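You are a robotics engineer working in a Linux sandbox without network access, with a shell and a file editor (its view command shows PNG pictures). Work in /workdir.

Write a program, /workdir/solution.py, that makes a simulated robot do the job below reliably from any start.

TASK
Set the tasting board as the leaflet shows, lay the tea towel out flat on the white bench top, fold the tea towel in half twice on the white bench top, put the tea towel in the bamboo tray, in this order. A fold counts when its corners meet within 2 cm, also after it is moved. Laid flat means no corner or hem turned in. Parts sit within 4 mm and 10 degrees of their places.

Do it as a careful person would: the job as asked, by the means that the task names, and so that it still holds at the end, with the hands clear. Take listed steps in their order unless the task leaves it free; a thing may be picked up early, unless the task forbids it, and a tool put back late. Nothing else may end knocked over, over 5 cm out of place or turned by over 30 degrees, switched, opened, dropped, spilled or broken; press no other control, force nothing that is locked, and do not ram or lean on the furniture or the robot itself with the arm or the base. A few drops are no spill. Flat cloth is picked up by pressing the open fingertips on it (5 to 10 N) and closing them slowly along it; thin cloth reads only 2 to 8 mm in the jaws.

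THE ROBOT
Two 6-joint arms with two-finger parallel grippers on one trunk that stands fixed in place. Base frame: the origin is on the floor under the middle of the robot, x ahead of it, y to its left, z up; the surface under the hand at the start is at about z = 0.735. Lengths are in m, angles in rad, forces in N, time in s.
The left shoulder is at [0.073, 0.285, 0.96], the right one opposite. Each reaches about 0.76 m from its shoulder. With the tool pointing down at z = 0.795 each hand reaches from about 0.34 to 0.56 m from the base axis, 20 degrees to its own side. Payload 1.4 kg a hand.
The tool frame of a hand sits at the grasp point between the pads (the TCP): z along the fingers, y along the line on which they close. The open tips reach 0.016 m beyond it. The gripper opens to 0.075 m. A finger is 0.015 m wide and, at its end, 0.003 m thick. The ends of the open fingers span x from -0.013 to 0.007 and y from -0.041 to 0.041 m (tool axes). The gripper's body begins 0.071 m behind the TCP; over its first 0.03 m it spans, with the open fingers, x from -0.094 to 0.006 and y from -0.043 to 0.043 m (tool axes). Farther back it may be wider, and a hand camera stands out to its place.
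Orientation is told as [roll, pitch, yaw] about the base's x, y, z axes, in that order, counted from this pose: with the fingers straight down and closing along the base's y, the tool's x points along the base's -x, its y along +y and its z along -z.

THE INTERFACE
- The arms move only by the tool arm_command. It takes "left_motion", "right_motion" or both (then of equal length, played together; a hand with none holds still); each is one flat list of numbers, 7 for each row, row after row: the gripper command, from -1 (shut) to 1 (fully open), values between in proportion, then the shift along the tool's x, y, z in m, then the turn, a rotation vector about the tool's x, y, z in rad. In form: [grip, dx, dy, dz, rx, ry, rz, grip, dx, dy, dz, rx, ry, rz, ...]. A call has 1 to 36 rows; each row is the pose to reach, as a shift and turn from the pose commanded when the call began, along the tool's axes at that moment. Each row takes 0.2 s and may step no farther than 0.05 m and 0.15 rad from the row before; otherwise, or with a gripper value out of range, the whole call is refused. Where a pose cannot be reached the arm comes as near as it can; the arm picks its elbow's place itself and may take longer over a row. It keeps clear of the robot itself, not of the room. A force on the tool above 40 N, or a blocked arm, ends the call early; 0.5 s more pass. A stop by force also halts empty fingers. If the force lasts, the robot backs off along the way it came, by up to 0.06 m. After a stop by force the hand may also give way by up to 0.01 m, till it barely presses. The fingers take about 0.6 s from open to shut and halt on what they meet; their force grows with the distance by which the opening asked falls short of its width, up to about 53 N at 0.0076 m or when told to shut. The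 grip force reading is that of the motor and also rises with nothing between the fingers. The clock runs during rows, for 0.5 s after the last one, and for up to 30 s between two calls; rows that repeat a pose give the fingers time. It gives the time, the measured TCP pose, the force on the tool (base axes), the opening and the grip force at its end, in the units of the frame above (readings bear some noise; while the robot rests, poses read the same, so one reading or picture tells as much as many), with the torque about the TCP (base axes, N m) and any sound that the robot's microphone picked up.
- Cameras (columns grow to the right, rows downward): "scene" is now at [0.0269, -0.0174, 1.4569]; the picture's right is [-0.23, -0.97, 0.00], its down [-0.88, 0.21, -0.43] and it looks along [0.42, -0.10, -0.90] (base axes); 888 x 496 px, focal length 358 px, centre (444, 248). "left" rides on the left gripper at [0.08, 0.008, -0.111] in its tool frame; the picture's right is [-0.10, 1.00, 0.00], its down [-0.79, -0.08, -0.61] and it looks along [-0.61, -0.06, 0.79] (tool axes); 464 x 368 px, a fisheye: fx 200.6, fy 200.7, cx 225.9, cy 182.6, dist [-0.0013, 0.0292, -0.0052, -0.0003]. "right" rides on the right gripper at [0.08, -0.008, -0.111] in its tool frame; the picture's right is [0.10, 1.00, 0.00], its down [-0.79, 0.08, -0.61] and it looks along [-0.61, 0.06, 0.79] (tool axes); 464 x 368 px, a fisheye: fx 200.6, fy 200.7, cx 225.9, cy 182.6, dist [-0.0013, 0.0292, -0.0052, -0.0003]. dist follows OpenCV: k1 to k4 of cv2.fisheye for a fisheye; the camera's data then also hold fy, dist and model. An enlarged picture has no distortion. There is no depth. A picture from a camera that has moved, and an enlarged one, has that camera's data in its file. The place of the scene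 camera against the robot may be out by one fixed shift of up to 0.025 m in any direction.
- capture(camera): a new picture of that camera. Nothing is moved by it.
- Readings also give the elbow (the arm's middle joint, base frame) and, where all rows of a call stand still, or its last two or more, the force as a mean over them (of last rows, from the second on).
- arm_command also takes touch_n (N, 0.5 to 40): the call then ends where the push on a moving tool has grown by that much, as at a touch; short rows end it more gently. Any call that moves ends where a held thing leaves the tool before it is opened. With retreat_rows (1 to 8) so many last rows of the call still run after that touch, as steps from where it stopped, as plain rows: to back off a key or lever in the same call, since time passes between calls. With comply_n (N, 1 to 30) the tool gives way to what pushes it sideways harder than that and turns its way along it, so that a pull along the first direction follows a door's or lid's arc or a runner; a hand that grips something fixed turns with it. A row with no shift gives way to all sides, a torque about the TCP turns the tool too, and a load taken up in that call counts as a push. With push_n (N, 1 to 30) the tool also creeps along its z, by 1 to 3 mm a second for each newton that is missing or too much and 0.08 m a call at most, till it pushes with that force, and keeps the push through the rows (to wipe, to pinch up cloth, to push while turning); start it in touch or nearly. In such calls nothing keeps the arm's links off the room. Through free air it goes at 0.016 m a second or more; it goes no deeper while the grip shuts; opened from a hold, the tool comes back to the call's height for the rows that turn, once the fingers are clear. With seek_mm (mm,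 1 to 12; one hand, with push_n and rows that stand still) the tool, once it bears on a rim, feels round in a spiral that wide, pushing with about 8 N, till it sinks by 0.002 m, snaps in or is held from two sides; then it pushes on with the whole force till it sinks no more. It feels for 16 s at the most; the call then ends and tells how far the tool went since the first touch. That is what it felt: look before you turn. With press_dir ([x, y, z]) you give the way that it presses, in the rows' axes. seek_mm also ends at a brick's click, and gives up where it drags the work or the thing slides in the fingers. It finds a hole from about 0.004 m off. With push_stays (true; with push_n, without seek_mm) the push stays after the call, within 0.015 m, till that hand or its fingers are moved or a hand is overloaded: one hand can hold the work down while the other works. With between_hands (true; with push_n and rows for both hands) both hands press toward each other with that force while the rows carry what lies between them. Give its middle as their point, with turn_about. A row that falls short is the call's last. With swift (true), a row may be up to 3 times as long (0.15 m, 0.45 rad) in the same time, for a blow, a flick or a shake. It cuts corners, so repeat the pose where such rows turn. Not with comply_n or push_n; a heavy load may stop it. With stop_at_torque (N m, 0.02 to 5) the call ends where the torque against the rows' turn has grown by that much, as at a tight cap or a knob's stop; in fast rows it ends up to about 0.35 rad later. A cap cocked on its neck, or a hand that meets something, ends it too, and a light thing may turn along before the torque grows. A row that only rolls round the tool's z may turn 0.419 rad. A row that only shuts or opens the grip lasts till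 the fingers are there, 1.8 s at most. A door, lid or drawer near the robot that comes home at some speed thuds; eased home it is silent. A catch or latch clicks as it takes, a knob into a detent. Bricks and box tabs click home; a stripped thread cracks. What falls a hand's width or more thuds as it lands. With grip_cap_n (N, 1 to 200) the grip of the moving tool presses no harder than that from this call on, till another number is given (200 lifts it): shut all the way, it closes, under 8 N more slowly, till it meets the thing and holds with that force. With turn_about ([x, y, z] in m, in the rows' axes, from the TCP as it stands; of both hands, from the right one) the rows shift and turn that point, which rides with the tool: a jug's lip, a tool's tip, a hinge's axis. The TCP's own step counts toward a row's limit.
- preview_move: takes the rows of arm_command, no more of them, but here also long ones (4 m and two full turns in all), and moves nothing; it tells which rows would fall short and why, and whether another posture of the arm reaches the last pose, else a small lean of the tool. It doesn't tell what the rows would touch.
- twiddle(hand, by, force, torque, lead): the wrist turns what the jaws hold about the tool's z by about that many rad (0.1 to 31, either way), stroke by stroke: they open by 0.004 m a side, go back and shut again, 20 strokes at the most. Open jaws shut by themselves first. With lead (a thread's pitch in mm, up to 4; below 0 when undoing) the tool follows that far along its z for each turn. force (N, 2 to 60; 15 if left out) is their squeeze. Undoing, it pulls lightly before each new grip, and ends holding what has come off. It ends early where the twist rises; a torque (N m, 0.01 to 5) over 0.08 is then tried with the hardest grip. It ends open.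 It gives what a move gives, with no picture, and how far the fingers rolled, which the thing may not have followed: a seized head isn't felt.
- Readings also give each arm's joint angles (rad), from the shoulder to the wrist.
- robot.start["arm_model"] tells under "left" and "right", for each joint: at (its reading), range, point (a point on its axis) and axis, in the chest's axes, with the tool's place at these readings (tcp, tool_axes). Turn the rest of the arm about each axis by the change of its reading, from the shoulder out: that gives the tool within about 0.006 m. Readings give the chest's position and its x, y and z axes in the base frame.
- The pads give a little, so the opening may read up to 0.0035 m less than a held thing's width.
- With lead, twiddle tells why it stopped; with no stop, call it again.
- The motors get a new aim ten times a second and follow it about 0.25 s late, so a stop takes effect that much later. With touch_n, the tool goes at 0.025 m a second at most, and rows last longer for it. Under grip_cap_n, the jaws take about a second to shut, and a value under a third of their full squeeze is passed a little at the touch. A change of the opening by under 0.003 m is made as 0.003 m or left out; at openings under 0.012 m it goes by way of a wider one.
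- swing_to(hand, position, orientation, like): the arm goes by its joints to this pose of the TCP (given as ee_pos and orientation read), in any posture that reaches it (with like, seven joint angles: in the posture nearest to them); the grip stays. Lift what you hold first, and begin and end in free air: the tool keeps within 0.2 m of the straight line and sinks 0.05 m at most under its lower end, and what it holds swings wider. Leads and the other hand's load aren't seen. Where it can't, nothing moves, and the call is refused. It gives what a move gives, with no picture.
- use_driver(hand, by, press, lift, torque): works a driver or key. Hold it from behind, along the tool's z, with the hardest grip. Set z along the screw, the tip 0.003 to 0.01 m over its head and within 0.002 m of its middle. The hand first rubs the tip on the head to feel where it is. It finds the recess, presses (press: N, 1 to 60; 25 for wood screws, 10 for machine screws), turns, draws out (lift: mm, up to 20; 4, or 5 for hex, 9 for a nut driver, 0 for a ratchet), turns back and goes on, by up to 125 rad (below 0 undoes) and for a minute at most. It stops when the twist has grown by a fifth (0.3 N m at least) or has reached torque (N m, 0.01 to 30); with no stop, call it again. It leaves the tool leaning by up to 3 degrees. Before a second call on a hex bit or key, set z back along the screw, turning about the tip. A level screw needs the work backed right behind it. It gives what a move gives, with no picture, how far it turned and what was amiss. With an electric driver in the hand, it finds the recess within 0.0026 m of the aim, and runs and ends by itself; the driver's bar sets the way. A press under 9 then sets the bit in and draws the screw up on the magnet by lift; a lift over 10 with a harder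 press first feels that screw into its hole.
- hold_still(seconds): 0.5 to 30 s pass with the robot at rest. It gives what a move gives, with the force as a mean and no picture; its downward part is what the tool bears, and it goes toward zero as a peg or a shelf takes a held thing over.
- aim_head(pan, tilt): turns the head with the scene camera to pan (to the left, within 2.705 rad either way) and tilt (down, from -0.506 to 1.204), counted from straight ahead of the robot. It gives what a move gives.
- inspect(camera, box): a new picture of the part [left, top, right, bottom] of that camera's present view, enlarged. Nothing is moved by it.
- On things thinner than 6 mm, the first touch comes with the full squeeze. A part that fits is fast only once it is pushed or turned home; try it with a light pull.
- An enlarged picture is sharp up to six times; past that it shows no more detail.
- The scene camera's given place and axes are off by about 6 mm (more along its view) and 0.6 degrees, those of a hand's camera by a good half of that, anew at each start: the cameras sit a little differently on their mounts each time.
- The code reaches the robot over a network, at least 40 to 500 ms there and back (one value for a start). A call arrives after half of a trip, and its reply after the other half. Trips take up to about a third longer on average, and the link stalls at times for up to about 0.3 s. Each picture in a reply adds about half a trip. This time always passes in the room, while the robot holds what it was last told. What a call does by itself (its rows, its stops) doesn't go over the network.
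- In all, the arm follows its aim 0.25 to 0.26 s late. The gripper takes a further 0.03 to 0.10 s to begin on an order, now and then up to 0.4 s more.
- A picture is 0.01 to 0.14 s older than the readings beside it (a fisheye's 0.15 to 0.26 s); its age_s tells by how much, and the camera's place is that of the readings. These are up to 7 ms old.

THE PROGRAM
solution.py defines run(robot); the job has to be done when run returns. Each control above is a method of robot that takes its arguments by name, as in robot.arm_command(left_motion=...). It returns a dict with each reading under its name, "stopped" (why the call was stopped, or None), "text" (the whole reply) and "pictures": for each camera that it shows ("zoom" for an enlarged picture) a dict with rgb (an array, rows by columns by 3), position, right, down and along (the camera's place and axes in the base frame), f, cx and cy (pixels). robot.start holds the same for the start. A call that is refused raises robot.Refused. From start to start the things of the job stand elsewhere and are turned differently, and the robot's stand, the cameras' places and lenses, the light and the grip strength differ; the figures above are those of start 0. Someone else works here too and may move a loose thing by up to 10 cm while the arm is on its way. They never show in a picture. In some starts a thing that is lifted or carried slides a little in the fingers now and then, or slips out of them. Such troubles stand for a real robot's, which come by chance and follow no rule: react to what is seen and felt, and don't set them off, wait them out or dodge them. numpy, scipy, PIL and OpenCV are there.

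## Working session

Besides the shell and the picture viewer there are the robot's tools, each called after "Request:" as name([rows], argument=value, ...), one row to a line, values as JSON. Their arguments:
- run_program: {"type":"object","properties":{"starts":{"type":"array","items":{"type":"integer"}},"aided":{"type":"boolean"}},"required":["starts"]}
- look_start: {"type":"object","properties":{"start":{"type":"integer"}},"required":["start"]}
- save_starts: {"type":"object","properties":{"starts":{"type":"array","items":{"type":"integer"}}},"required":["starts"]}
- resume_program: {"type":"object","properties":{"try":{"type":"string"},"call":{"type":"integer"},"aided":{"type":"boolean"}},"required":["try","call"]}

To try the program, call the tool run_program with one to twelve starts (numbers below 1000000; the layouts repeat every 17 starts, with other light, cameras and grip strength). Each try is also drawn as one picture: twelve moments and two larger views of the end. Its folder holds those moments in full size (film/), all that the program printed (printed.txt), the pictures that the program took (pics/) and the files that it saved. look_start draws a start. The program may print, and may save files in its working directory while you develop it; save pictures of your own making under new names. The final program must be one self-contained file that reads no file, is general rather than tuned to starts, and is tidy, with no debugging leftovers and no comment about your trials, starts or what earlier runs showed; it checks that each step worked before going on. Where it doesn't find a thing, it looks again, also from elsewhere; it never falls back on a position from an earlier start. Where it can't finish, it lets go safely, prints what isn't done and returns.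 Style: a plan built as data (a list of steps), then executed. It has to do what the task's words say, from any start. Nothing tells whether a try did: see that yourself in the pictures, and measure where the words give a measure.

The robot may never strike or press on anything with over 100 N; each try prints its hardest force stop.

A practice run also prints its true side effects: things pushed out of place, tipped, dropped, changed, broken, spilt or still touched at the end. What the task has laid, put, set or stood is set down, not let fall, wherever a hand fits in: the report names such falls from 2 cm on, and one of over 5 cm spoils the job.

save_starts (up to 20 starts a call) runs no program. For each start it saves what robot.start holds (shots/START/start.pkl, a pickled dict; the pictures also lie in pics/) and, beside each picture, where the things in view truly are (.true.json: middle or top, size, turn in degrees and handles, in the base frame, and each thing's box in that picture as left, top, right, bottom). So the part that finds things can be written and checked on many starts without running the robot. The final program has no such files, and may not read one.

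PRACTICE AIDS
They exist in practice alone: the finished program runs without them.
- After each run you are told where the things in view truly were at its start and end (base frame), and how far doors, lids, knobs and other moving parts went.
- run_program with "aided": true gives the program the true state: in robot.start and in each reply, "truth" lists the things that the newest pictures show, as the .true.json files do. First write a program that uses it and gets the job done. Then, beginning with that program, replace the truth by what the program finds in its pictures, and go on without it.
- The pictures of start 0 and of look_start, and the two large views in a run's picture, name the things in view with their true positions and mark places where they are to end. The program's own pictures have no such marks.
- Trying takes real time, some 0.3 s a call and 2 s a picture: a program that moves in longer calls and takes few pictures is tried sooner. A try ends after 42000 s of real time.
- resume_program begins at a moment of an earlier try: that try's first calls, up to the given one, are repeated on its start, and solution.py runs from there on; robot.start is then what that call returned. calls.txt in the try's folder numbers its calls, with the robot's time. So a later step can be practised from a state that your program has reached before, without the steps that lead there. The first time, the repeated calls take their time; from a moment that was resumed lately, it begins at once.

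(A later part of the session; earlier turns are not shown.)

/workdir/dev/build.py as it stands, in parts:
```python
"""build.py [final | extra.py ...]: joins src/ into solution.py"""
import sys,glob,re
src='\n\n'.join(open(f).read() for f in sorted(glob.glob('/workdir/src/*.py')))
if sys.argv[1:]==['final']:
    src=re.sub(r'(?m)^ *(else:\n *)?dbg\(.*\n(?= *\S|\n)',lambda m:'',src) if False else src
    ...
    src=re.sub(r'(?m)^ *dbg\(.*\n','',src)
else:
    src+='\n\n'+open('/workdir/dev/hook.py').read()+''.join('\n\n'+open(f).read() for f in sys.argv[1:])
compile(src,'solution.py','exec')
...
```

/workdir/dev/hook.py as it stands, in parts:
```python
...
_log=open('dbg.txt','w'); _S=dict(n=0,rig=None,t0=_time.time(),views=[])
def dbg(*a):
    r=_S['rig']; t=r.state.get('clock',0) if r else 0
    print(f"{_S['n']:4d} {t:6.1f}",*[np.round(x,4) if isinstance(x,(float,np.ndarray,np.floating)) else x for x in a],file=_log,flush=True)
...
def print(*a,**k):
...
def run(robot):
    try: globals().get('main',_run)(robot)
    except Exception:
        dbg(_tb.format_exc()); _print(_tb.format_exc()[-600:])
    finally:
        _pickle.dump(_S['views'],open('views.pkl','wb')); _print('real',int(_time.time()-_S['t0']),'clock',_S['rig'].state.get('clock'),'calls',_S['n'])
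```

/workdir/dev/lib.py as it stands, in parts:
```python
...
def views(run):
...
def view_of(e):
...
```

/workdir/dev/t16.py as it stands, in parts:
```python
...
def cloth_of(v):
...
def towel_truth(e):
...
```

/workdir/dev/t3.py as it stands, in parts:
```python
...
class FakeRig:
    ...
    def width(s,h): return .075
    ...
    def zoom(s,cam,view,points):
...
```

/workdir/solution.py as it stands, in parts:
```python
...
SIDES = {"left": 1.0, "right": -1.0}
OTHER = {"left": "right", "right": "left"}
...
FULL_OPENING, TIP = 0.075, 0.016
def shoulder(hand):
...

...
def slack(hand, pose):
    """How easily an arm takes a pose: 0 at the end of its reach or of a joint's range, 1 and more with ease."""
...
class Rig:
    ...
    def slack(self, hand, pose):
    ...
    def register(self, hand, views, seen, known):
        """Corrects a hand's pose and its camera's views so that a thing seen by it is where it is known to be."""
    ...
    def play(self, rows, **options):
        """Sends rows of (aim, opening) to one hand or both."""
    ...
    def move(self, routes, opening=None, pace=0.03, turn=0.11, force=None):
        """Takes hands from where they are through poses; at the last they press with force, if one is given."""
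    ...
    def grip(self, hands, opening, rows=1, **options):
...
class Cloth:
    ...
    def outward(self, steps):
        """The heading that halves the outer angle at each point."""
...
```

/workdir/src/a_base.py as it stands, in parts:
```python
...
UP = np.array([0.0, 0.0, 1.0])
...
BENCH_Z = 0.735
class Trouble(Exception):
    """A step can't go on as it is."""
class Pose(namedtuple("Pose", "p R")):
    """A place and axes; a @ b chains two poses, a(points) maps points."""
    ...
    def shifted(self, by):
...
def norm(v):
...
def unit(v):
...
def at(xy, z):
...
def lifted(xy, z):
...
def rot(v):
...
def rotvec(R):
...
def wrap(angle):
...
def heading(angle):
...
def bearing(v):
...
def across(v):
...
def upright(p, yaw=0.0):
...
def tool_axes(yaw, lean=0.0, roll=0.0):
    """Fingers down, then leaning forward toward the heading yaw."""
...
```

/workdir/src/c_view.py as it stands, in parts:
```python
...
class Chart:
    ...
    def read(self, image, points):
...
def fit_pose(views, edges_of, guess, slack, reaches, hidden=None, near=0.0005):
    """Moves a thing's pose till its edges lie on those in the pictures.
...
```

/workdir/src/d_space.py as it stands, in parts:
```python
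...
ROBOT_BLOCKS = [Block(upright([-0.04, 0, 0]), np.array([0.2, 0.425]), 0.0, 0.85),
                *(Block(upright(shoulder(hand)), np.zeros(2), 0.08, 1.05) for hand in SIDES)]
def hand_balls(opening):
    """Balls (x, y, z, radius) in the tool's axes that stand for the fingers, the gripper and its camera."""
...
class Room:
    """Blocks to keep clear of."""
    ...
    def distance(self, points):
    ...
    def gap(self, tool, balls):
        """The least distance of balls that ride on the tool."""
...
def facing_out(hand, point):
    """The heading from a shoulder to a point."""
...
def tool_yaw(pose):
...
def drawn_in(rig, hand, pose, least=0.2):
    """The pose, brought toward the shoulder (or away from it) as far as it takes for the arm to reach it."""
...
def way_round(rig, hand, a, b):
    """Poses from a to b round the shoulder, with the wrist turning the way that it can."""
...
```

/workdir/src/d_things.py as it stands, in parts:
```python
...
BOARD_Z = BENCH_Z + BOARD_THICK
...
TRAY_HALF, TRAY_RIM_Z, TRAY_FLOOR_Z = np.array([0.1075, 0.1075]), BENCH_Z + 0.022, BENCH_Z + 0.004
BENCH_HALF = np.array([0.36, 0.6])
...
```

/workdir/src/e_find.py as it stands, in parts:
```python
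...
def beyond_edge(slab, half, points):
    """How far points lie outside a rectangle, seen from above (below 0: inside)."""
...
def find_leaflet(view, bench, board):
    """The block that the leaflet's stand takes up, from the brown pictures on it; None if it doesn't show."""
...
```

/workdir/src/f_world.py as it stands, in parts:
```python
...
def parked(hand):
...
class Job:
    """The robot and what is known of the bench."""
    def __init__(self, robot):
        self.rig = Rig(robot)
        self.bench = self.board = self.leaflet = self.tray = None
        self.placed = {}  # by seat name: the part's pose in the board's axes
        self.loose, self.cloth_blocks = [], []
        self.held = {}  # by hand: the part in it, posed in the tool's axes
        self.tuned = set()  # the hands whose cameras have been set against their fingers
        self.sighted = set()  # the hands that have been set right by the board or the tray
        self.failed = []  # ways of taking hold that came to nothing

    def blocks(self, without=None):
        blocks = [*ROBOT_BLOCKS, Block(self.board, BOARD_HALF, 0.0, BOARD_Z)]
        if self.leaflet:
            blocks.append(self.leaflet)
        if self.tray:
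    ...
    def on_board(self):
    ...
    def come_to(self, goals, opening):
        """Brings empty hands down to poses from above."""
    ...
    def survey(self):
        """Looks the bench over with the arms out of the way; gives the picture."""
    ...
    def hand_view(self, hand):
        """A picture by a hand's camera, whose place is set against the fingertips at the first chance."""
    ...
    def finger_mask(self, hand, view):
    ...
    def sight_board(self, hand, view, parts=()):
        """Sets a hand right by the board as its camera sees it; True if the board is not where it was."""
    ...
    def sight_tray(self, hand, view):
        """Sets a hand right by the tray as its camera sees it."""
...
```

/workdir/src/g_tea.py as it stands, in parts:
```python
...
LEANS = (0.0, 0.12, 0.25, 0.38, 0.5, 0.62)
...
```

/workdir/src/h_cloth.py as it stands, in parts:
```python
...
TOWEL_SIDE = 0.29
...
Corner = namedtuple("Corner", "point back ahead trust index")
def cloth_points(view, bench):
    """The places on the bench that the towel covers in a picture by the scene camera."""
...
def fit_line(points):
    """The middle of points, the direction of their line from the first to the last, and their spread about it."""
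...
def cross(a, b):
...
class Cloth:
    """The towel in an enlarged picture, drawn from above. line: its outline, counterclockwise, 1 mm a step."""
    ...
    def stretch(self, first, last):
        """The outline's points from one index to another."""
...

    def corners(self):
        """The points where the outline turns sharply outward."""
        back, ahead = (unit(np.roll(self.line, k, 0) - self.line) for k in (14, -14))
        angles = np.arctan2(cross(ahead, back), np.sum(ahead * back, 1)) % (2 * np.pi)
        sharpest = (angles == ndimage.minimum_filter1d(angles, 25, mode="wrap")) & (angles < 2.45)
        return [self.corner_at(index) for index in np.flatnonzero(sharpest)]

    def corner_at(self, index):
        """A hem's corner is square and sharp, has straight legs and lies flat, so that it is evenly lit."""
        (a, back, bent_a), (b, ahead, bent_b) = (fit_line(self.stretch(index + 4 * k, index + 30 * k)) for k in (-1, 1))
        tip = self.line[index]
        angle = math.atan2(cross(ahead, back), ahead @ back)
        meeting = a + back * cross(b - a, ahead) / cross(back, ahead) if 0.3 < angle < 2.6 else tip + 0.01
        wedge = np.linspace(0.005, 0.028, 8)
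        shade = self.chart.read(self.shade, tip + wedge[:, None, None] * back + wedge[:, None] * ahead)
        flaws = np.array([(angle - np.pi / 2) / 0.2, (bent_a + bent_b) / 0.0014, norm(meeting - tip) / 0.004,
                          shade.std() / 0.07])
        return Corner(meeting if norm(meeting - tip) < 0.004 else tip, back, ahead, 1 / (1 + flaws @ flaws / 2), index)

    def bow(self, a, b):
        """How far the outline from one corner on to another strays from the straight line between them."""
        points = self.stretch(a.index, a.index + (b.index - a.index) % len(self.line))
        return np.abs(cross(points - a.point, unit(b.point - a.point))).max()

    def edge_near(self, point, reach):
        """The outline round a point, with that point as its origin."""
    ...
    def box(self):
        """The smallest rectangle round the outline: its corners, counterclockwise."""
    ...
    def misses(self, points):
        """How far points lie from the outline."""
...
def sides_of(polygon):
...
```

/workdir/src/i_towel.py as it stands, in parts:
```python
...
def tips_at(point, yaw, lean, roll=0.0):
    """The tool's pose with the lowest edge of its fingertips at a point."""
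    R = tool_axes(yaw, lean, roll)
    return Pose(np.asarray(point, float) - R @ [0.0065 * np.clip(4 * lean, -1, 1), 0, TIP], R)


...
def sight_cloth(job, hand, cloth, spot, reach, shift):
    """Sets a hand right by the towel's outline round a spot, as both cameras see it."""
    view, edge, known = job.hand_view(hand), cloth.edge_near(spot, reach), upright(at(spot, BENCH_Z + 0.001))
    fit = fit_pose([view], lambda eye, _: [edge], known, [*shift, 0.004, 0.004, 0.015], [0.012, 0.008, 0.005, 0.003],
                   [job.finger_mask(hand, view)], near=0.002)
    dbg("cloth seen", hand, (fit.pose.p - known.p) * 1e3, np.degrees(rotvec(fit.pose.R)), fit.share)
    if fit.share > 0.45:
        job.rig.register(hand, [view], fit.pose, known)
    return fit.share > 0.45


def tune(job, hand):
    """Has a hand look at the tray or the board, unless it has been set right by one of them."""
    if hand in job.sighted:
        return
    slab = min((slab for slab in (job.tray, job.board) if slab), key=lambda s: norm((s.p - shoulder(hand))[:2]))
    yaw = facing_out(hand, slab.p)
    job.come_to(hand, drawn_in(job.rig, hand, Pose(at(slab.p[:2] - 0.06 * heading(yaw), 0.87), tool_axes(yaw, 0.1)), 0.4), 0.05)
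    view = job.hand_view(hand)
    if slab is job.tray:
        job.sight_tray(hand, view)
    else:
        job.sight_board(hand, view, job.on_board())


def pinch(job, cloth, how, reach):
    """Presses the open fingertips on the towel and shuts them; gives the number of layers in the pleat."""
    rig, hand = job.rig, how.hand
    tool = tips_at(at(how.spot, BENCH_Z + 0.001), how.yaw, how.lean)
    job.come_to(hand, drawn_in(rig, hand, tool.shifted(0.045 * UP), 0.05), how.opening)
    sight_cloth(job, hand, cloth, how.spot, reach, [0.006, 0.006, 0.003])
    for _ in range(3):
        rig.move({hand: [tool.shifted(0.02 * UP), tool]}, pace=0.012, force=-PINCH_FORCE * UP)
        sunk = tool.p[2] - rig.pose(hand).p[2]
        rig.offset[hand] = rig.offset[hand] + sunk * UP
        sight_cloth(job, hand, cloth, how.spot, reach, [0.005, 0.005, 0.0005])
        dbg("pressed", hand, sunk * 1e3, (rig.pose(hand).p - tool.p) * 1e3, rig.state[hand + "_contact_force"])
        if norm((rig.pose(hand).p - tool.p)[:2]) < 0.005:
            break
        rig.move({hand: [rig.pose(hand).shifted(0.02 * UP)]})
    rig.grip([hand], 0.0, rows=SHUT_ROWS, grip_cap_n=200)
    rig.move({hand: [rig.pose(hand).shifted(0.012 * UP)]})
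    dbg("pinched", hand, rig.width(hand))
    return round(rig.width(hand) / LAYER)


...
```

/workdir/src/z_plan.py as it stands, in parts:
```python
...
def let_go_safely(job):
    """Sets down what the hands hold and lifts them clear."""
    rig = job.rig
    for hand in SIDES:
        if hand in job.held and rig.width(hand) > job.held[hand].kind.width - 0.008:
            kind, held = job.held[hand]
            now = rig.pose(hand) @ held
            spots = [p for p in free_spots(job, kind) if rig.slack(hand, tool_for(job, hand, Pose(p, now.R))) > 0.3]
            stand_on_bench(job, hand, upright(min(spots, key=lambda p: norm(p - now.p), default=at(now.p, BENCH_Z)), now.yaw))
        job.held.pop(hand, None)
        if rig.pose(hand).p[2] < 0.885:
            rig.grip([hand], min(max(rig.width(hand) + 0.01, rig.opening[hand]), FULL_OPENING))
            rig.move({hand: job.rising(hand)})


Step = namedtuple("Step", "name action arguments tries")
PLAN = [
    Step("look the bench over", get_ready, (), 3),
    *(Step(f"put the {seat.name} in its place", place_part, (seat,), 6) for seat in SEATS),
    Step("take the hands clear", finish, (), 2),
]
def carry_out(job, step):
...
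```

View /workdir/pics/a.png

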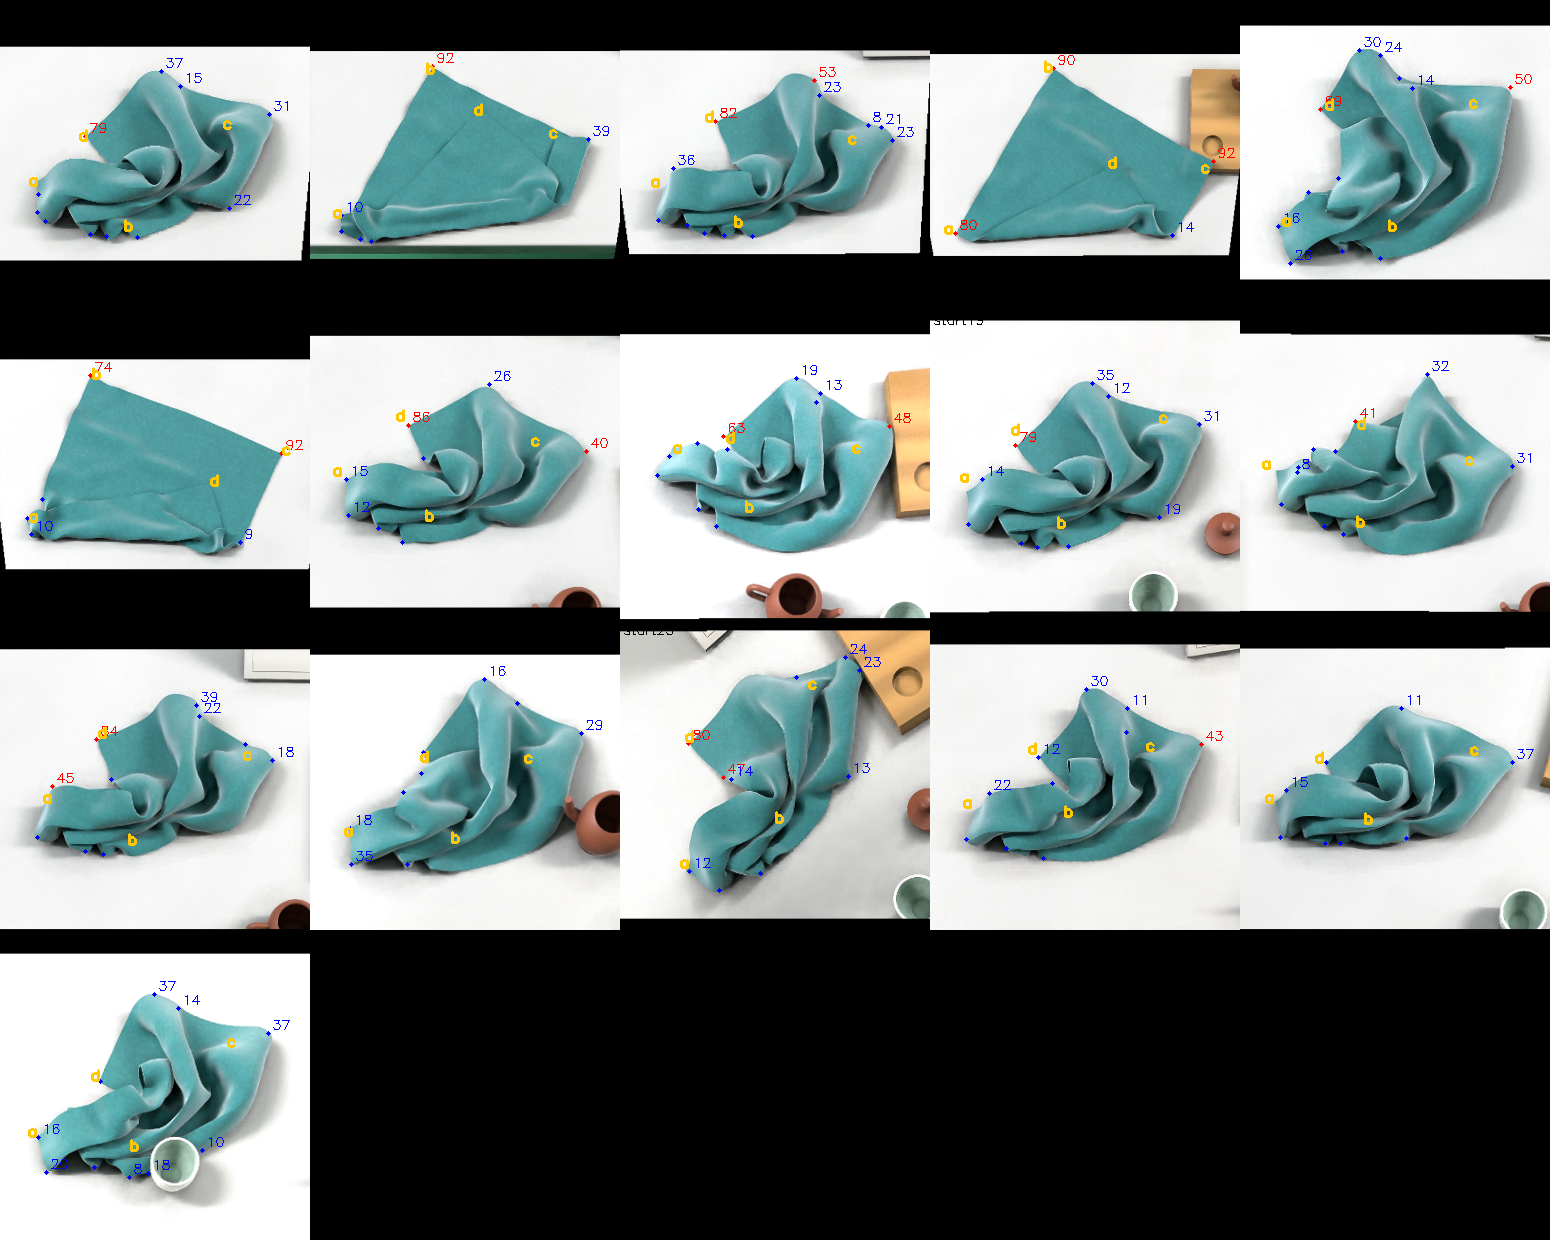

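```bash
cd /workdir; python3 - <<'E'
s=open('src/h_cloth.py').read()
a=s.index('    def corners(self)'); b=s.index('    def bow(')
s=s[:a]+'''    def corners(self):
        """The points where the outline turns sharply outward."""
        back, ahead = (unit(np.roll(self.line, k, 0) - self.line) for k in (10, -10))
        angles = np.arctan2(cross(ahead, back), np.sum(ahead * back, 1)) % (2 * np.pi)
        sharpest = (angles == ndimage.minimum_filter1d(angles, 25, mode="wrap")) & (angles < 2.5)
        return [max((self.corner_at(index, *legs) for legs in itertools.permutations((30, 30, 12), 2)), key=lambda c: c.trust)
                for index in np.flatnonzero(sharpest)]

    def corner_at(self, index, behind, before):
        """A hem's corner is square and sharp, has straight legs and lies flat, so that it is evenly lit."""
        a, back, bent_a = fit_line(self.stretch(index - 3, index - behind))
        b, ahead, bent_b = fit_line(self.stretch(index + 3, index + before))
        tip = self.line[index]
        angle = math.atan2(cross(ahead, back), ahead @ back)
        meeting = a + back * cross(b - a, ahead) / cross(back, ahead) if 0.3 < angle < 2.6 else tip + 0.01
        wedge = np.linspace(0.25e-3, 1e-3, 8)
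        shade = self.chart.read(self.shade, tip + wedge[:, None, None] * behind * back + wedge[:, None] * before * ahead)
        flaws = np.array([(angle - np.pi / 2) / 0.2, (bent_a + bent_b) / 0.0014, norm(meeting - tip) / 0.003,
                          shade.std() / 0.06, float(behind != before)])
        return Corner(meeting if norm(meeting - tip) < 0.004 else tip, back, ahead, 1 / (1 + flaws @ flaws / 2), index)

'''+s[b:]
open('src/h_cloth.py','w').write(s)
s=open('src/f_world.py').read()
s=s.replace('''        self.failed = []  # ways of taking hold that came to nothing
''','''        self.failed = []  # ways of taking hold that came to nothing
        self.place = None  # where the towel is laid out; x points away from the robot
        self.flat = None  # the towel's corners as it lay flat
        self.folds = []  # the way that the upper half went in each fold
        self.chance = np.random.default_rng(0)
''')
open('src/f_world.py','w').write(s)
E
cat > src/i_hands.py <<'E'
# ---------------------------------------------------------------- holding cloth

PINCH_FORCE, LAYER = 7.0, 0.0018

# A place to pinch: the spot between the fingertips, the way from the inner finger to the outer one, the opening.
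Nip = namedtuple("Nip", "spot way opening")
Pinch = namedtuple("Pinch", "ease nip tool")


def tips_at(point, R):
    """The tool's pose with the lowest edge of its fingertips at a point."""
    return Pose(np.asarray(point, float) - tips_of(Pose(np.zeros(3), R)), R)


def tips_of(pose):
    return pose([0.0065 * np.clip(-4 * pose.R[2, 0], -1, 1), 0, TIP])


def hands_gap(a, b, balls):
    """How near two hands in these poses come to each other."""
    balls = balls[::2]
    return (norm(a(balls[:, :3])[:, None] - b(balls[:, :3])) - balls[:, 3:] - balls[:, 3]).min()


def pinch_options(job, room, hand, nip, leeway):
    """The ways for a hand to pinch, with its closing line turned by up to leeway, the best first."""
    balls, options = hand_balls(nip.opening), []
    turns = np.linspace(-leeway, leeway, 2 * math.ceil(leeway / 0.3) + 1)
    for half, turn, lean in itertools.product((0, np.pi), turns, LEANS):
        yaw = wrap(bearing(nip.way) + np.pi / 2 + half + turn)
        tool = tips_at(at(nip.spot, BENCH_Z + 0.001), tool_axes(yaw, lean))
        reach = min(job.rig.slack(hand, tool), job.rig.slack(hand, tool.shifted(0.05 * UP)) + 0.15) / 0.6
        clear = room.gap(tool, balls) / 0.012 if reach > 0 else 0.0
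        if clear > 0.1:
            cost = 0.4 * lean ** 2 + 0.2 * (turn / leeway) ** 2 + 0.12 * abs(wrap(yaw - facing_out(hand, nip.spot)))
            options.append(Pinch(min(reach, clear, 1.0) - cost, nip._replace(way=heading(bearing(nip.way) + turn)), tool))
    return sorted(options, key=lambda option: -option.ease)


def plan_pinches(job, nips, leeway):
    """The best pinches at these nips (by hand) that leave the hands room for each other; None if there are none."""
    room, balls = Room(job.blocks()), hand_balls(max(nip.opening for nip in nips.values()))
    options = [pinch_options(job, room, hand, nip, leeway)[:24] for hand, nip in nips.items()]
    for choice in sorted(itertools.product(*options), key=lambda pinches: -sum(each.ease for each in pinches)):
        if len(choice) == 1 or hands_gap(choice[0].tool, choice[1].tool, balls) > 0.03:
            return dict(zip(nips, choice))
    return None


def ease_of(pinches):
    return min(each.ease for each in pinches.values()) if pinches else -9.0


def sight_cloth(job, hand, cloth, spot, reach, shift):
    """Sets a hand right by the towel's outline round a spot, as both cameras see it."""
    view, edge, known = job.hand_view(hand), cloth.edge_near(spot, reach), upright(at(spot, cloth.chart.z))
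    fit = fit_pose([view], lambda eye, _: [edge], known, [*shift, 0.004, 0.004, 0.015], [0.014, 0.009, 0.005, 0.003],
                   [job.finger_mask(hand, view)], near=0.002)
    dbg("cloth seen", hand, (fit.pose.p - known.p) * 1e3, np.degrees(rotvec(fit.pose.R)), fit.share)
    if fit.share > 0.45:
        job.rig.register(hand, [view], fit.pose, known)


def tune(job, hand):
    """Has a hand look at the tray or the board, unless it has been set right by one of them."""
    if hand in job.sighted:
        return
    slab = min((slab for slab in (job.tray, job.board) if slab), key=lambda s: norm((s.p - shoulder(hand))[:2]))
    yaw = facing_out(hand, slab.p)
    pose = Pose(at(slab.p[:2] - 0.06 * heading(yaw), 0.87), tool_axes(yaw, 0.1))
    job.come_to({hand: drawn_in(job.rig, hand, pose, 0.4)}, 0.05)
    view = job.hand_view(hand)
    if slab is job.tray:
        job.sight_tray(hand, view)
    else:
        job.sight_board(hand, view, job.on_board())


def pinch(job, cloth, pinches, reach, layers=1):
    """Presses the open fingertips on the towel and shuts them."""
    rig = job.rig
    opening = max(each.nip.opening for each in pinches.values())
    job.come_to({hand: drawn_in(rig, hand, each.tool.shifted(0.04 * UP), 0.05) for hand, each in pinches.items()}, opening)
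    for hand, each in pinches.items():
        sight_cloth(job, hand, cloth, each.nip.spot, reach, [0.007, 0.007, 0.003])
    astray = dict(pinches)
    for attempt in range(3):
        ways = {hand: [rig.pose(hand).shifted(0.015 * UP)] * (attempt > 0) + [each.tool.shifted(0.016 * UP), each.tool]
                for hand, each in astray.items()}
        rig.move(ways, pace=0.012, force=-V["force"] * UP)
        for hand, each in list(astray.items()):
            sunk = each.tool.p[2] + 0.001 * (layers - 1) - rig.pose(hand).p[2]
            rig.offset[hand] = rig.offset[hand] + sunk * UP
            sight_cloth(job, hand, cloth, each.nip.spot, reach, [0.005, 0.005, 0.0005])
            dbg("pressed", hand, sunk * 1e3, (rig.pose(hand).p - each.tool.p) * 1e3, rig.state[hand + "_contact_force"])
            if norm((rig.pose(hand).p - each.tool.p)[:2]) < 0.004:
                del astray[hand]
        if not astray:
            break
    dbg("TRUE", "pressed")
    shares = np.arange(1, V["rows"] + 1) / V["rows"]
    rig.play({hand: [(rig.aim[hand].shifted(-V["anchor"] * share * opening / 2 * at(each.nip.way, 0)), (1 - share) * opening)
                     for share in shares] for hand, each in pinches.items()}, grip_cap_n=200)
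    rig.grip(pinches, 0.0, rows=2)
    dbg("TRUE", "shut")
    haul(job, {hand: [rig.pose(hand).shifted(0.015 * UP)] for hand in pinches}, pace=0.008)
    dbg("TRUE", "lifted")


def haul(job, ways, **options):
    """Moves hands that hold the towel, and checks that they still do."""
    rig = job.rig
    for _ in range(4):
        stop = None
        try:
            rig.move(ways, **options)
        except Stopped as stopped:
            stop = stopped
            dbg("haul stopped", str(stop))
        if min(rig.width(hand) for hand in ways) < 0.35 * LAYER:
            raise Trouble("the fingers don't hold the towel")
        if stop is None:
            return
        if "left the" not in str(stop):
            break
        hand, way = next(iter(ways.items()))
        passed = np.argmin([norm(pose.p - rig.pose(hand).p) for pose in way])
        ways = {hand: way[min(passed + 1, len(way) - 1):] for hand, way in ways.items()}
    raise stop


def cloth_pose(job, hand, point, R):
    """A pose that has the fingertips at a point, with axes as like R as the arm can have them."""
    rig, body, balls = job.rig, Room(ROBOT_BLOCKS), hand_balls(0.01)
    axis, best = -at(across(heading(facing_out(hand, point))), 0), (np.inf, None)
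    for cost, tilt, turn in CLOTH_POSE_TRIALS:
        if cost >= best[0]:
            break
        pose = tips_at(point, rot(axis * tilt) @ rot(UP * turn) @ R)
        cost += 3 * max(0.5 - rig.slack(hand, pose), 0)
        if cost < best[0]:
            low = (pose(balls[:, :3])[:, 2] - balls[:, 3])[balls[:, 2] < -0.04].min()
            cost += 150 * (max(0.012 - body.gap(pose, balls), 0) + max(TRAY_RIM_Z + 0.005 - low, 0))
            best = min(best, (cost, pose), key=lambda option: option[0])
    return best[1]


CLOTH_POSE_TRIALS = sorted((abs(tilt) + 2 * abs(turn), tilt, turn)
                           for tilt in np.arange(-6, 14) * 0.1 for turn in np.arange(-6, 7) * 0.25)


def along(job, points, axes):
    """Ways (by hand) for fingertips that go through points, with axes like these."""
    return {hand: [cloth_pose(job, hand, point, axes[hand]) for point in points[hand]] for hand in points}


def trail(goal, way, length, drag):
    """The points through which held cloth of a length is laid down so that it trails, ending at the goal."""
    return [goal - at(way, 0) * (length + drag) * share + UP * rise * length
            for share, rise in ((1, 1.12), (0.93, 0.97), (0.7, 0.66), (0.45, 0.36), (0.2, 0.1), (0.06, 0.035), (0, 0))]


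def release(job, slides, opening):
    """Opens the fingers as they slide on, and lifts them clear."""
    rig = job.rig
    rig.move({hand: [rig.pose(hand).shifted(at(slide, 0))] for hand, slide in slides.items()}, opening, pace=0.008)
    rig.grip(slides, opening, rows=2)
    dbg("TRUE", "opened")
    rig.move({hand: [drawn_in(rig, hand, rig.pose(hand).shifted(0.06 * UP), 0.02)] for hand in slides}, pace=0.02)
E
cat > src/j_towel.py <<'E'
# ---------------------------------------------------------------- spreading, folding and putting away the towel

SQUARE = np.array([[-1, -1], [1, -1], [1, 1], [-1, 1]])  # near right, far right, far left, near left


def look_at_towel(job, layers=1):
    view = job.survey()
    points = cloth_points(view, job.bench)
    close = job.rig.zoom("scene", view, np.concatenate([points + 0.03 * way for way in (*np.eye(3), *-np.eye(3))]))
    dbg("TRUE", "look")
    return Cloth(close, points, BENCH_Z + 0.001 * layers)


def choose_place(job):
    """The pose for the flat towel that has the most room round it and its corners in easy reach."""
    room, half = Room(job.blocks()), TOWEL_SIDE / 2
    rim = np.concatenate([np.linspace(a, b, 6, endpoint=False) for a, b in zip(SQUARE, np.roll(SQUARE, -1, 0))]) * half
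    run_up = np.linspace([half + 0.05, -half], [half + 0.05, half], 6)

    def cost(place):
        border, corners = place(lifted(rim, 0.0)), place(lifted(SQUARE * half, 0.0))
        reach = norm((corners - [shoulder(hand) for hand in ("right", "right", "left", "left")])[:, :2])
        shortfalls = [0.08 - room.distance(border).min(), 0.04 - room.distance(place(lifted(run_up, 0.0))).min(),
                      0.06 + beyond_edge(job.bench, BENCH_HALF, corners).max(), 0.3 - corners[:, 0].min(),
                      reach.max() - 0.52, 0.1 * abs(place.yaw)]
        return np.maximum(shortfalls, 0) ** 2 @ [1.5, 0.5, 2, 1, 1, 1]

    return min((upright([x, y, BENCH_Z], yaw) for x in np.arange(0.36, 0.52, 0.01) for y in np.arange(-0.2, 0.4, 0.015)
                for yaw in np.arange(-4, 5) * 0.1), key=cost)


def corner_nip(point, along_edge, along_side, style):
    """The nip at a corner, from the directions of the edge that is to be held and of the other one."""
    first, second, angle, opening = style
    way = -unit(math.cos(angle) * along_edge + math.sin(angle) * along_side)
    return Nip(point + first * along_edge + second * along_side, way, opening)


def pair_worth(cloth, a, b):
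    """How likely two corners, b next along the outline from a, are the ends of one hem."""
    apart = norm(a.point - b.point)
    length = min(apart / TOWEL_SIDE, 1.0) if apart < 1.12 * TOWEL_SIDE else 0.3
    return (a.trust + 0.1) * (b.trust + 0.1) * length / (1 + min(cloth.bow(a, b) / 0.04, 1.5))


def choose_corners(job, cloth, doubt):
    """Pinches at the two corners that promise to open the towel most; doubt mixes the choice up."""
    corners = [corner._replace(trust=corner.trust * math.exp(doubt * job.chance.normal())) for corner in cloth.corners()]
    pairs = sorted(itertools.permutations(corners, 2), key=lambda pair: -pair_worth(cloth, *pair))
    best = (0.0, None)
    for a, b in pairs[:10]:
        worth = pair_worth(cloth, a, b)
        if worth < best[0]:
            break
        clean = min(a.trust, b.trust) > 0.55 and cloth.bow(a, b) < 0.012
        nips = [corner_nip(a.point, a.ahead, a.back, V["lay_nip"] if clean else V["heap_nip"]),
                corner_nip(b.point, b.back, b.ahead, V["lay_nip"] if clean else V["heap_nip"])]
        for hands in itertools.permutations(SIDES):
            turn = wrap(bearing(nips[hands.index("left")].spot - nips[hands.index("right")].spot) - np.pi / 2)
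            pinches = plan_pinches(job, dict(zip(hands, nips)), 0.3 if clean else 0.9) if abs(turn) < 1.75 else None
            if pinches:
                merit = worth * np.clip(ease_of(pinches) + 0.5 - 0.25 * abs(turn), 0.05, 1.0)
                best = max(best, (merit, pinches, a.trust, b.trust, clean), key=lambda option: option[0])
    if best[1] is None:
        raise Trouble("no two corners of the towel are in reach")
    dbg("pair", best[0], *best[2:], *[(h, p.nip.spot.round(3).tolist(), round(tool_yaw(p.tool), 2), round(p.ease, 2)) for h, p in best[1].items()])
    return best[1]


def hang_and_lay(job, cloth, pinches):
    """Lifts the towel by two corners, stretches it between them and trails it down onto its place."""
    rig, place = job.rig, job.place
    pinch(job, cloth, pinches, 0.07)
    tips = {hand: tips_of(rig.pose(hand)) for hand in SIDES}
    edge, middle = (tips["left"] - tips["right"])[:2], (tips["left"] + tips["right"]) / 2
    way = place.R[:, 0] * np.sign(cross(edge, cloth.middle - middle[:2]))
    turn = wrap(bearing(place.R[:, 1]) - bearing(edge))
    axes = {hand: rot(UP * turn) @ tool_axes(tool_yaw(pinches[hand].tool), 0.1) for hand in SIDES}

    def side_by_side(middles, apart):
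        return along(job, {hand: [p + side * apart / 2 * place.R[:, 1] for p in middles] for hand, side in SIDES.items()}, axes)

    high = at(place.p, BENCH_Z + 1.08 * TOWEL_SIDE)
    ways = {hand: [] for hand in SIDES}
    for hand, side in SIDES.items():
        for share, rise in ((0.1, 0.2), (0.4, 0.5), (0.7, 0.8), (1.0, 1.0)):
            spin = rot(UP * turn * share)
            point = at(middle + share * (high - middle), middle[2] + rise * (high - middle)[2]) + side / 2 * spin @ at(edge, 0)
            ways[hand].append(cloth_pose(job, hand, point, spin @ pinches[hand].tool.R))
    haul(job, ways)
    apart = norm(edge)
    for wanted in np.arange(apart + 0.015, 1.4 * TOWEL_SIDE, 0.02):
        axes = {hand: way[-1].R for hand, way in ways.items()}
        haul(job, side_by_side([high], wanted), pace=0.01)
        apart = norm(tips_of(rig.pose("left")) - tips_of(rig.pose("right")))
        dbg("stretch", wanted, apart, rig.width("left"), rig.width("right"))
        if wanted - apart > 0.012:
            break
    dbg("TRUE", "hung")
    axes = {hand: rot(UP * turn) @ tool_axes(tool_yaw(pinches[hand].tool), 0.1) for hand in SIDES}
    goal = place.p + way * (TOWEL_SIDE / 2 - 0.01) + 0.004 * UP
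    ways = side_by_side(trail(goal, way, TOWEL_SIDE, V["drag"]), apart)
    dbg("lay", way, np.degrees(turn), [[round(float(rig.slack(h, p)), 1) for p in w] for h, w in ways.items()])
    haul(job, {hand: way[:1] for hand, way in ways.items()})
    rig.grip(SIDES, 0.0, rows=3)
    haul(job, {hand: way[1:] for hand, way in ways.items()}, pace=0.025)
    dbg("TRUE", "laid")
    release(job, {hand: V["lay_slide"] * rot(UP * turn) @ at(pinches[hand].nip.way, 0) for hand in SIDES}, 0.036)


def lies_flat(cloth):
    quad = cloth.quad()
    sides, diagonals = sides_of(quad), norm(quad[:2] - quad[2:])
    dbg("flat?", cloth.area, sides, diagonals, cloth.misses(quad))
    return (np.all(np.abs(sides - TOWEL_SIDE) < 0.03) and np.ptp(sides) < 0.018 and np.ptp(diagonals) < 0.025
            and cloth.misses(quad).max() < 0.013 and cloth.area > 0.96 * sides[:2].prod())


def in_order(job, quad):
    """A rectangle's corners from the near right one on."""
    return np.roll(quad, -np.argmin(quad @ (job.place.R[:2, 0] + job.place.R[:2, 1])), 0)


def spread(job):
    """Lays the towel out flat."""
    job.survey()
    for hand in SIDES:
        tune(job, hand)
    for attempt in range(V["rounds"] + 1):
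        cloth = look_at_towel(job)
        job.place = choose_place(job)
        if lies_flat(cloth):
            job.flat, job.folds = in_order(job, cloth.quad()), []
            return
        if attempt < V["rounds"]:
            hang_and_lay(job, cloth, choose_corners(job, cloth, 0.15 * max(attempt - 2, 0)))
    raise Trouble("the towel doesn't come out flat")


def fold_over(job, cloth, pinches, goals, layers):
    """Carries the pinched edge over to its goals (by hand) and lets it go there."""
    rig = job.rig
    pinch(job, cloth, pinches, 0.1, layers)
    points = {}
    for hand in pinches:
        start, goal = at(tips_of(rig.pose(hand)), BENCH_Z), at(goals[hand], BENCH_Z)
        points[hand] = [start + share * (goal - start) + UP * (0.012 + rise * V["arch"] * norm(goal - start))
                        for share, rise in ((0.06, 0.3), (0.25, 0.8), (0.5, 1.0), (0.75, 0.7), (0.92, 0.22))]
    axes = {hand: tool_axes(tool_yaw(each.tool), V["end_lean"]) for hand, each in pinches.items()}
    haul(job, along(job, points, axes), pace=0.025)
    for hand in pinches:
        sight_cloth(job, hand, cloth, goals[hand], 0.06, [0.005, 0.005, 0.002])
    height = BENCH_Z + 0.003 + 0.002 * layers
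    haul(job, along(job, {hand: [at(goals[hand], height + 0.012), at(goals[hand], height)] for hand in pinches}, axes), pace=0.008)
    for hand in pinches:
        job.hand_view(hand)
        dbg("at goal", hand, (tips_of(rig.pose(hand)) - at(goals[hand], height)) * 1e3)
    dbg("TRUE", "folded")
    way = unit(sum(goals[hand] - each.nip.spot for hand, each in pinches.items()))
    release(job, {hand: V["fold_slide"] * way for hand in pinches}, 0.03)
    job.folds.append(way)


def fold_once(job):
    cloth = look_at_towel(job)
    near_right, far_right, far_left, near_left = in_order(job, cloth.quad())
    ends = {"left": (far_left, near_left, far_right, near_right), "right": (far_right, near_right, far_left, near_left)}
    nips, goals = {}, {}
    for hand, (a, b, c, d) in ends.items():
        if V["outward"]:
            a, b, c, d = b, a, d, c
        nips[hand] = corner_nip(a, unit(c - a), unit(b - a), V["fold_nip"])
        goals[hand] = b + V["fold_to"][0] * unit(d - b) + V["fold_to"][1] * unit(a - b)
    pinches = plan_pinches(job, nips, 0.15)
    if not pinches:
        raise Trouble("the towel's corners are out of reach")
    fold_over(job, cloth, pinches, goals, 1)
    cloth = look_at_towel(job, 2)
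    dbg("FOLD1", sides_of(in_order(job, cloth.quad())), sides_of(in_order(job, cloth.box())), cloth.misses(cloth.quad()))


def fold_again(job):
    cloth = look_at_towel(job, 2)
    near_right, far_right, far_left, near_left = in_order(job, cloth.quad())
    if job.folds[0] @ (far_right - near_right) > 0:
        near_right, far_right, far_left, near_left = far_right, near_right, near_left, far_left
    ends = [(near_left, near_right, far_left, far_right), (far_left, far_right, near_left, near_right)]
    if V["from_right"]:
        ends = [(b, a, d, c) for a, b, c, d in ends]
    nips = [corner_nip(a, unit(c - a), unit(b - a), V["second_nip"]) for a, b, c, d in ends]
    goals = [b + V["second_to"][0] * unit(d - b) + V["second_to"][1] * unit(a - b) for a, b, c, d in ends]
    choices = list(itertools.permutations(SIDES)) if V["both"] else [("left",), ("right",)]
    pinches = max((plan_pinches(job, dict(zip(hands, nips)), 0.15) for hands in choices), key=ease_of)
    if not pinches:
        raise Trouble("the towel's end is out of reach")
    dbg("second", *[(h, round(tool_yaw(p.tool), 2), round(p.ease, 2)) for h, p in pinches.items()])
    fold_over(job, cloth, pinches, dict(zip(pinches, goals)), 2)
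    cloth = look_at_towel(job, 4)
    dbg("FOLD2", sides_of(in_order(job, cloth.quad())), sides_of(in_order(job, cloth.box())), cloth.misses(cloth.quad()))


def put_in_tray(job):
    rig, hand = job.rig, "left"
    cloth = look_at_towel(job, 4)
    quad, (first, second) = cloth.quad(), job.folds
    middle, side = quad.mean(0), sides_of(quad).mean()
    out, inset, opening = {"spine": -second, "open": second, "corner": unit(first + second)}[V["take"]], *V["take_nip"]
    reach = (quad @ out).max() - middle @ out if V["take"] == "corner" else np.sort(quad @ out)[2:].mean() - middle @ out
    nip = Nip(middle + (reach - inset) * out, out if V["take_across"] else across(out), opening)
    pinches = plan_pinches(job, {hand: nip}, 0.15)
    if not pinches:
        raise Trouble("the folded towel is out of reach")
    tool, options = pinches[hand].tool, []
    for quarter in range(4):
        turn = wrap(job.tray.yaw + quarter * np.pi / 2 - bearing(quad[1] - quad[0]))
        way = heading(bearing(out) + turn)
        goal = at(job.tray.p[:2] + (reach - inset) * way, TRAY_FLOOR_Z + 0.01)
        R = tool_axes(tool_yaw(tool) + turn, 0.1)
        options.append((min(rig.slack(hand, tips_at(goal, R)), 0.7) - 0.3 * abs(turn), goal, way, R))
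    _, goal, way, R = max(options, key=lambda option: option[0])
    pinch(job, cloth, pinches, 0.1, 4)
    length = 2 * reach - inset
    start, points = tips_of(rig.pose(hand)), trail(goal, way, length, 0.0)
    up = at(start - 0.6 * length * at(out, 0), BENCH_Z + length + 0.055)
    haul(job, along(job, {hand: [start + 0.4 * (up - start), up]}, {hand: tool.R}), pace=0.025)
    dbg("TRUE", "up")
    haul(job, along(job, {hand: [at(points[0], up[2])]}, {hand: R}), pace=0.025)
    rig.grip([hand], 0.0, rows=3)
    job.hand_view(hand)
    haul(job, along(job, {hand: points}, {hand: R}), pace=0.015)
    dbg("TRUE", "down")
    release(job, {hand: np.zeros(2)}, 0.03)
    look_at_towel(job, 4)
E
rm src/i_towel.py
python3 - <<'E'
s=open('/workdir/src/z_plan.py').read()
s=s.replace('''    Step("take the hands clear"''','''    Step("lay the towel out flat", spread, (), 3),
    Step("fold the towel in half", fold_once, (), 2),
    Step("fold the towel in half again", fold_again, (), 2),
    Step("put the towel in the tray", put_in_tray, (), 2),
    Step("take the hands clear"''')
s=s.replace('''    rig = job.rig
    for hand in SIDES:
        if hand in job.held and''','''    rig = job.rig
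    shut = [hand for hand in SIDES if hand not in job.held and rig.width(hand) < 0.02]
    if job.place and shut:
        put_cloth_down(job, shut)
    for hand in SIDES:
        if hand in job.held and''')
open('/workdir/src/z_plan.py','w').write(s)
open('/workdir/src/j_towel.py','a').write('''

def put_cloth_down(job, hands):
    """Lowers whatever these hands still hold of the towel onto the bench, and lets it go."""
    rig = job.rig
    holding = [hand for hand in hands if rig.width(hand) > 0.35 * LAYER and rig.pose(hand).p[2] > BENCH_Z + 0.05]
    if len(holding) == 1:
        empty = OTHER[holding[0]]
        rig.grip([empty], 0.036)
        rig.move({empty: way_round(rig, empty, rig.pose(empty), parked(empty))})
    if holding:
        tips = {hand: tips_of(rig.pose(hand)) for hand in holding}
        middle = sum(tips.values()) / len(tips)
        over = at(job.place.p + 0.07 * job.place.R[:, 0], max(middle[2], BENCH_Z + 0.1))
        down = at(job.place.p - 0.1 * job.place.R[:, 0], BENCH_Z + 0.025)
        points = {hand: [p + at(tip - middle, 0) for p in (over, (over + down) / 2, down)] for hand, tip in tips.items()}
        rig.move(along(job, points, {hand: tool_axes(tool_yaw(rig.pose(hand)), 0.1) for hand in holding}))
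    release(job, {hand: np.zeros(2) for hand in holding or hands}, 0.036)
''')
E
python3 - <<'E'
s=open('/workdir/dev/hook.py').read()
s=s.replace('''def dbg(*a):
''','''def _towel():
    t=[x for x in _S.get('truth') or [] if x['name']=='tea towel' and 'own_corners' in x]; return t[0] if t else None
def dbg(*a):
    if a and isinstance(a[0],str) and a[0]=='TRUE':
        t=_towel(); r=_S['rig']
        if not t: return
        C=np.array(t['own_corners']); _S.setdefault('marks',[]).append(dict(n=_S['n'],tag=a[1],C=C,open=t.get('lies_open'),top=t['top_z'],tools={h:tuple(r.pose(h)) for h in SIDES},w={h:r.width(h) for h in SIDES}))
        a=a+(t.get('lies_open'),t['top_z'],(C*1000).round().astype(int).tolist(),*[(h[0],(tips_of(r.pose(h))*1000).round().astype(int).tolist(),round(r.width(h)*1000,1)) for h in SIDES if r.pose(h).p[0]>0.1])
''')
s=s.replace("_pickle.dump(_S['views'],open('views.pkl','wb'));","_pickle.dump(_S['views'],open('views.pkl','wb')); _pickle.dump(_S.get('marks',[]),open('marks.pkl','wb'));")
open('/workdir/dev/hook.py','w').write(s)
E
cat > dev/x2.py <<'E'
import os
START=int(os.getcwd().rsplit('start',1)[1].split('_')[0]) if 'start' in os.getcwd() else 0
H=np.pi/2
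V=dict(force=7.0,rows=4,anchor=0.0,heap_nip=(0.016,0.016,H/2,0.04),lay_nip=(0.025,0.01,0,0.036),drag=0.04,lay_slide=0.0,rounds=4,
  arch=0.33,end_lean=0.15,fold_slide=0.0,outward=False,fold_nip=(0.025,0.008,0,0.036),fold_to=(0.025,0.005),
  from_right=False,both=False,second_nip=(0.07,0.018,H,0.04),second_to=(0.07,0.015),take='spine',take_nip=(0.018,0.04),take_across=True,tea=False)
exec(open('/workdir/dev/variants.py').read())
V.update(VARIANTS.get(START,{}))
def main(robot):
    job=Job(robot); dbg('V',START,V)
    for step in PLAN:
        if step.action is place_part and not V['tea']: continue
        dbg('STEP',step.name)
        ok=carry_out(job,step._replace(tries=min(step.tries,3)))
        t=_towel()
        if t and step.action in (spread,fold_once,fold_again,put_in_tray):
            C=np.array(t['own_corners']); print(step.action.__name__,ok,t.get('lies_open'),(np.sort(norm(C[:,None]-C)[np.triu_indices(4,1)])*1000).round().astype(int))
        if not ok: break
E
cat > dev/variants.py <<'E'
B=(0.018,0.018,H/2,0.036); BO=(0.01,0.01,H/2,0.036); EO=(0.012,0.008,0,0.036)
VARIANTS={
 34:dict(),
 51:dict(lay_nip=B,fold_nip=B,fold_to=(0.018,0.012),second_nip=(0.07,0.01,0,0.04),second_to=(0.07,0.007),take='open'),
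 68:dict(lay_nip=BO,fold_nip=BO,fold_to=(0.012,0.008),second_nip=(0.07,0.008,H,0.04),second_to=(0.07,0.01),take='corner',take_nip=(0.022,0.04)),
 26:dict(lay_nip=EO,fold_nip=EO,fold_to=(0.014,0.005),both=True,second_nip=(0.022,0.008,0,0.034),second_to=(0.022,0.005),take_nip=(0.008,0.05)),
 43:dict(anchor=1.0,lay_slide=0.016,fold_to=(0.04,0.005),second_nip=(0.025,0.02,H/2,0.04),second_to=(0.025,0.015),take='open',take_nip=(0.008,0.05)),
 60:dict(lay_nip=B,lay_slide=0.016,fold_nip=B,fold_to=(0.018,0.02),fold_slide=0.025,from_right=True,take='open',take_across=False,take_nip=(0.012,0.05)),
 12:dict(outward=True,fold_nip=(0.01,0.022,H,0.036),fold_to=(0.01,0.02),second_nip=(0.07,0.025,H,0.04),second_to=(0.07,0.03),take='corner',take_nip=(0.012,0.05)),
 29:dict(lay_nip=BO,outward=True,fold_nip=(0.01,0.01,H,0.036),fold_to=(0.01,0.01),both=True,second_nip=BO,second_to=(0.012,0.008),take='spine',take_across=False,take_nip=(0.012,0.05)),
 21:dict(tea=True,lay_nip=B,fold_nip=(0.025,0.002,0,0.036),fold_to=(0.025,0.002),second_nip=(0.07,0.002,0,0.04),second_to=(0.07,0.002),take='open'),
 23:dict(tea=True,lay_nip=EO,fold_nip=BO,fold_to=(0.012,0.016),fold_slide=0.02,from_right=True,take='spine'),
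 39:dict(tea=True,lay_nip=BO,fold_nip=B,fold_to=(0.018,0.012),end_lean=0.6,take='corner',take_nip=(0.022,0.04)),
 37:dict(tea=True,fold_nip=(0.025,0.008,0,0.036),end_lean=0.6,take='open'),
}
E
cd dev; python3 build.py x2.py; python3 t16.py; cat > t17.py <<'E'
from t16 import *
import time
exec(open('x2.py').read().split('def main')[0])
for run in ['010_start2','010_start5','010_start16','010_start9','010_start4']:
    W=views(run); L=[int(l.split()[0]) for l in open(f'/workdir/runs/{run}/dbg.txt') if 'TRUE look' in l]
    for k in L[:2]:
        e=W[k]; v=view_of(e); e0=W[min(W)]
        class Rb: start=e['state']
        job=Job(Rb()); T={t['name']:t for t in e0['truth']}
        job.bench=upright(T['white bench top']['top']); b=T['tasting board']; job.board=upright(at(b['centre'],BOARD_Z),np.radians(b['yaw'])); b=T['bamboo tray']; job.tray=upright(at(b['centre'],BENCH_Z),np.radians(b['yaw']))
        job.leaflet=find_leaflet(view_of(e0),job.bench,job.board)
        t=time.time(); job.place=choose_place(job); t1=time.time(); c=cloth_of(v); print(run,k,job.place.p,round(job.place.yaw,2),towel_truth(e)['own_corners'])
        try: choose_corners(job,c,0); lies_flat(c)
        except Trouble as x: print(x)
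        print('   t',round(t1-t,1),round(time.time()-t1,1))
E
python3 t17.py | cut -c1-220
```

```text
2156 linesTraceback (most recent call last):
  File "/workdir/dev/t17.py", line 10, in <module>
    job.bench=upright(T['white bench top']['top']); b=T['tasting board']; job.board=upright(at(b['centre'],BOARD_Z),np.radians(b['yaw'])); b=T['bamboo tray']; job.tray=upright(at(b['centre'],BENCH_Z),np.radians(b['yaw']))
                                                                                                                                                                                   ~^^^^^^^^^^
KeyError: 'centre'
```

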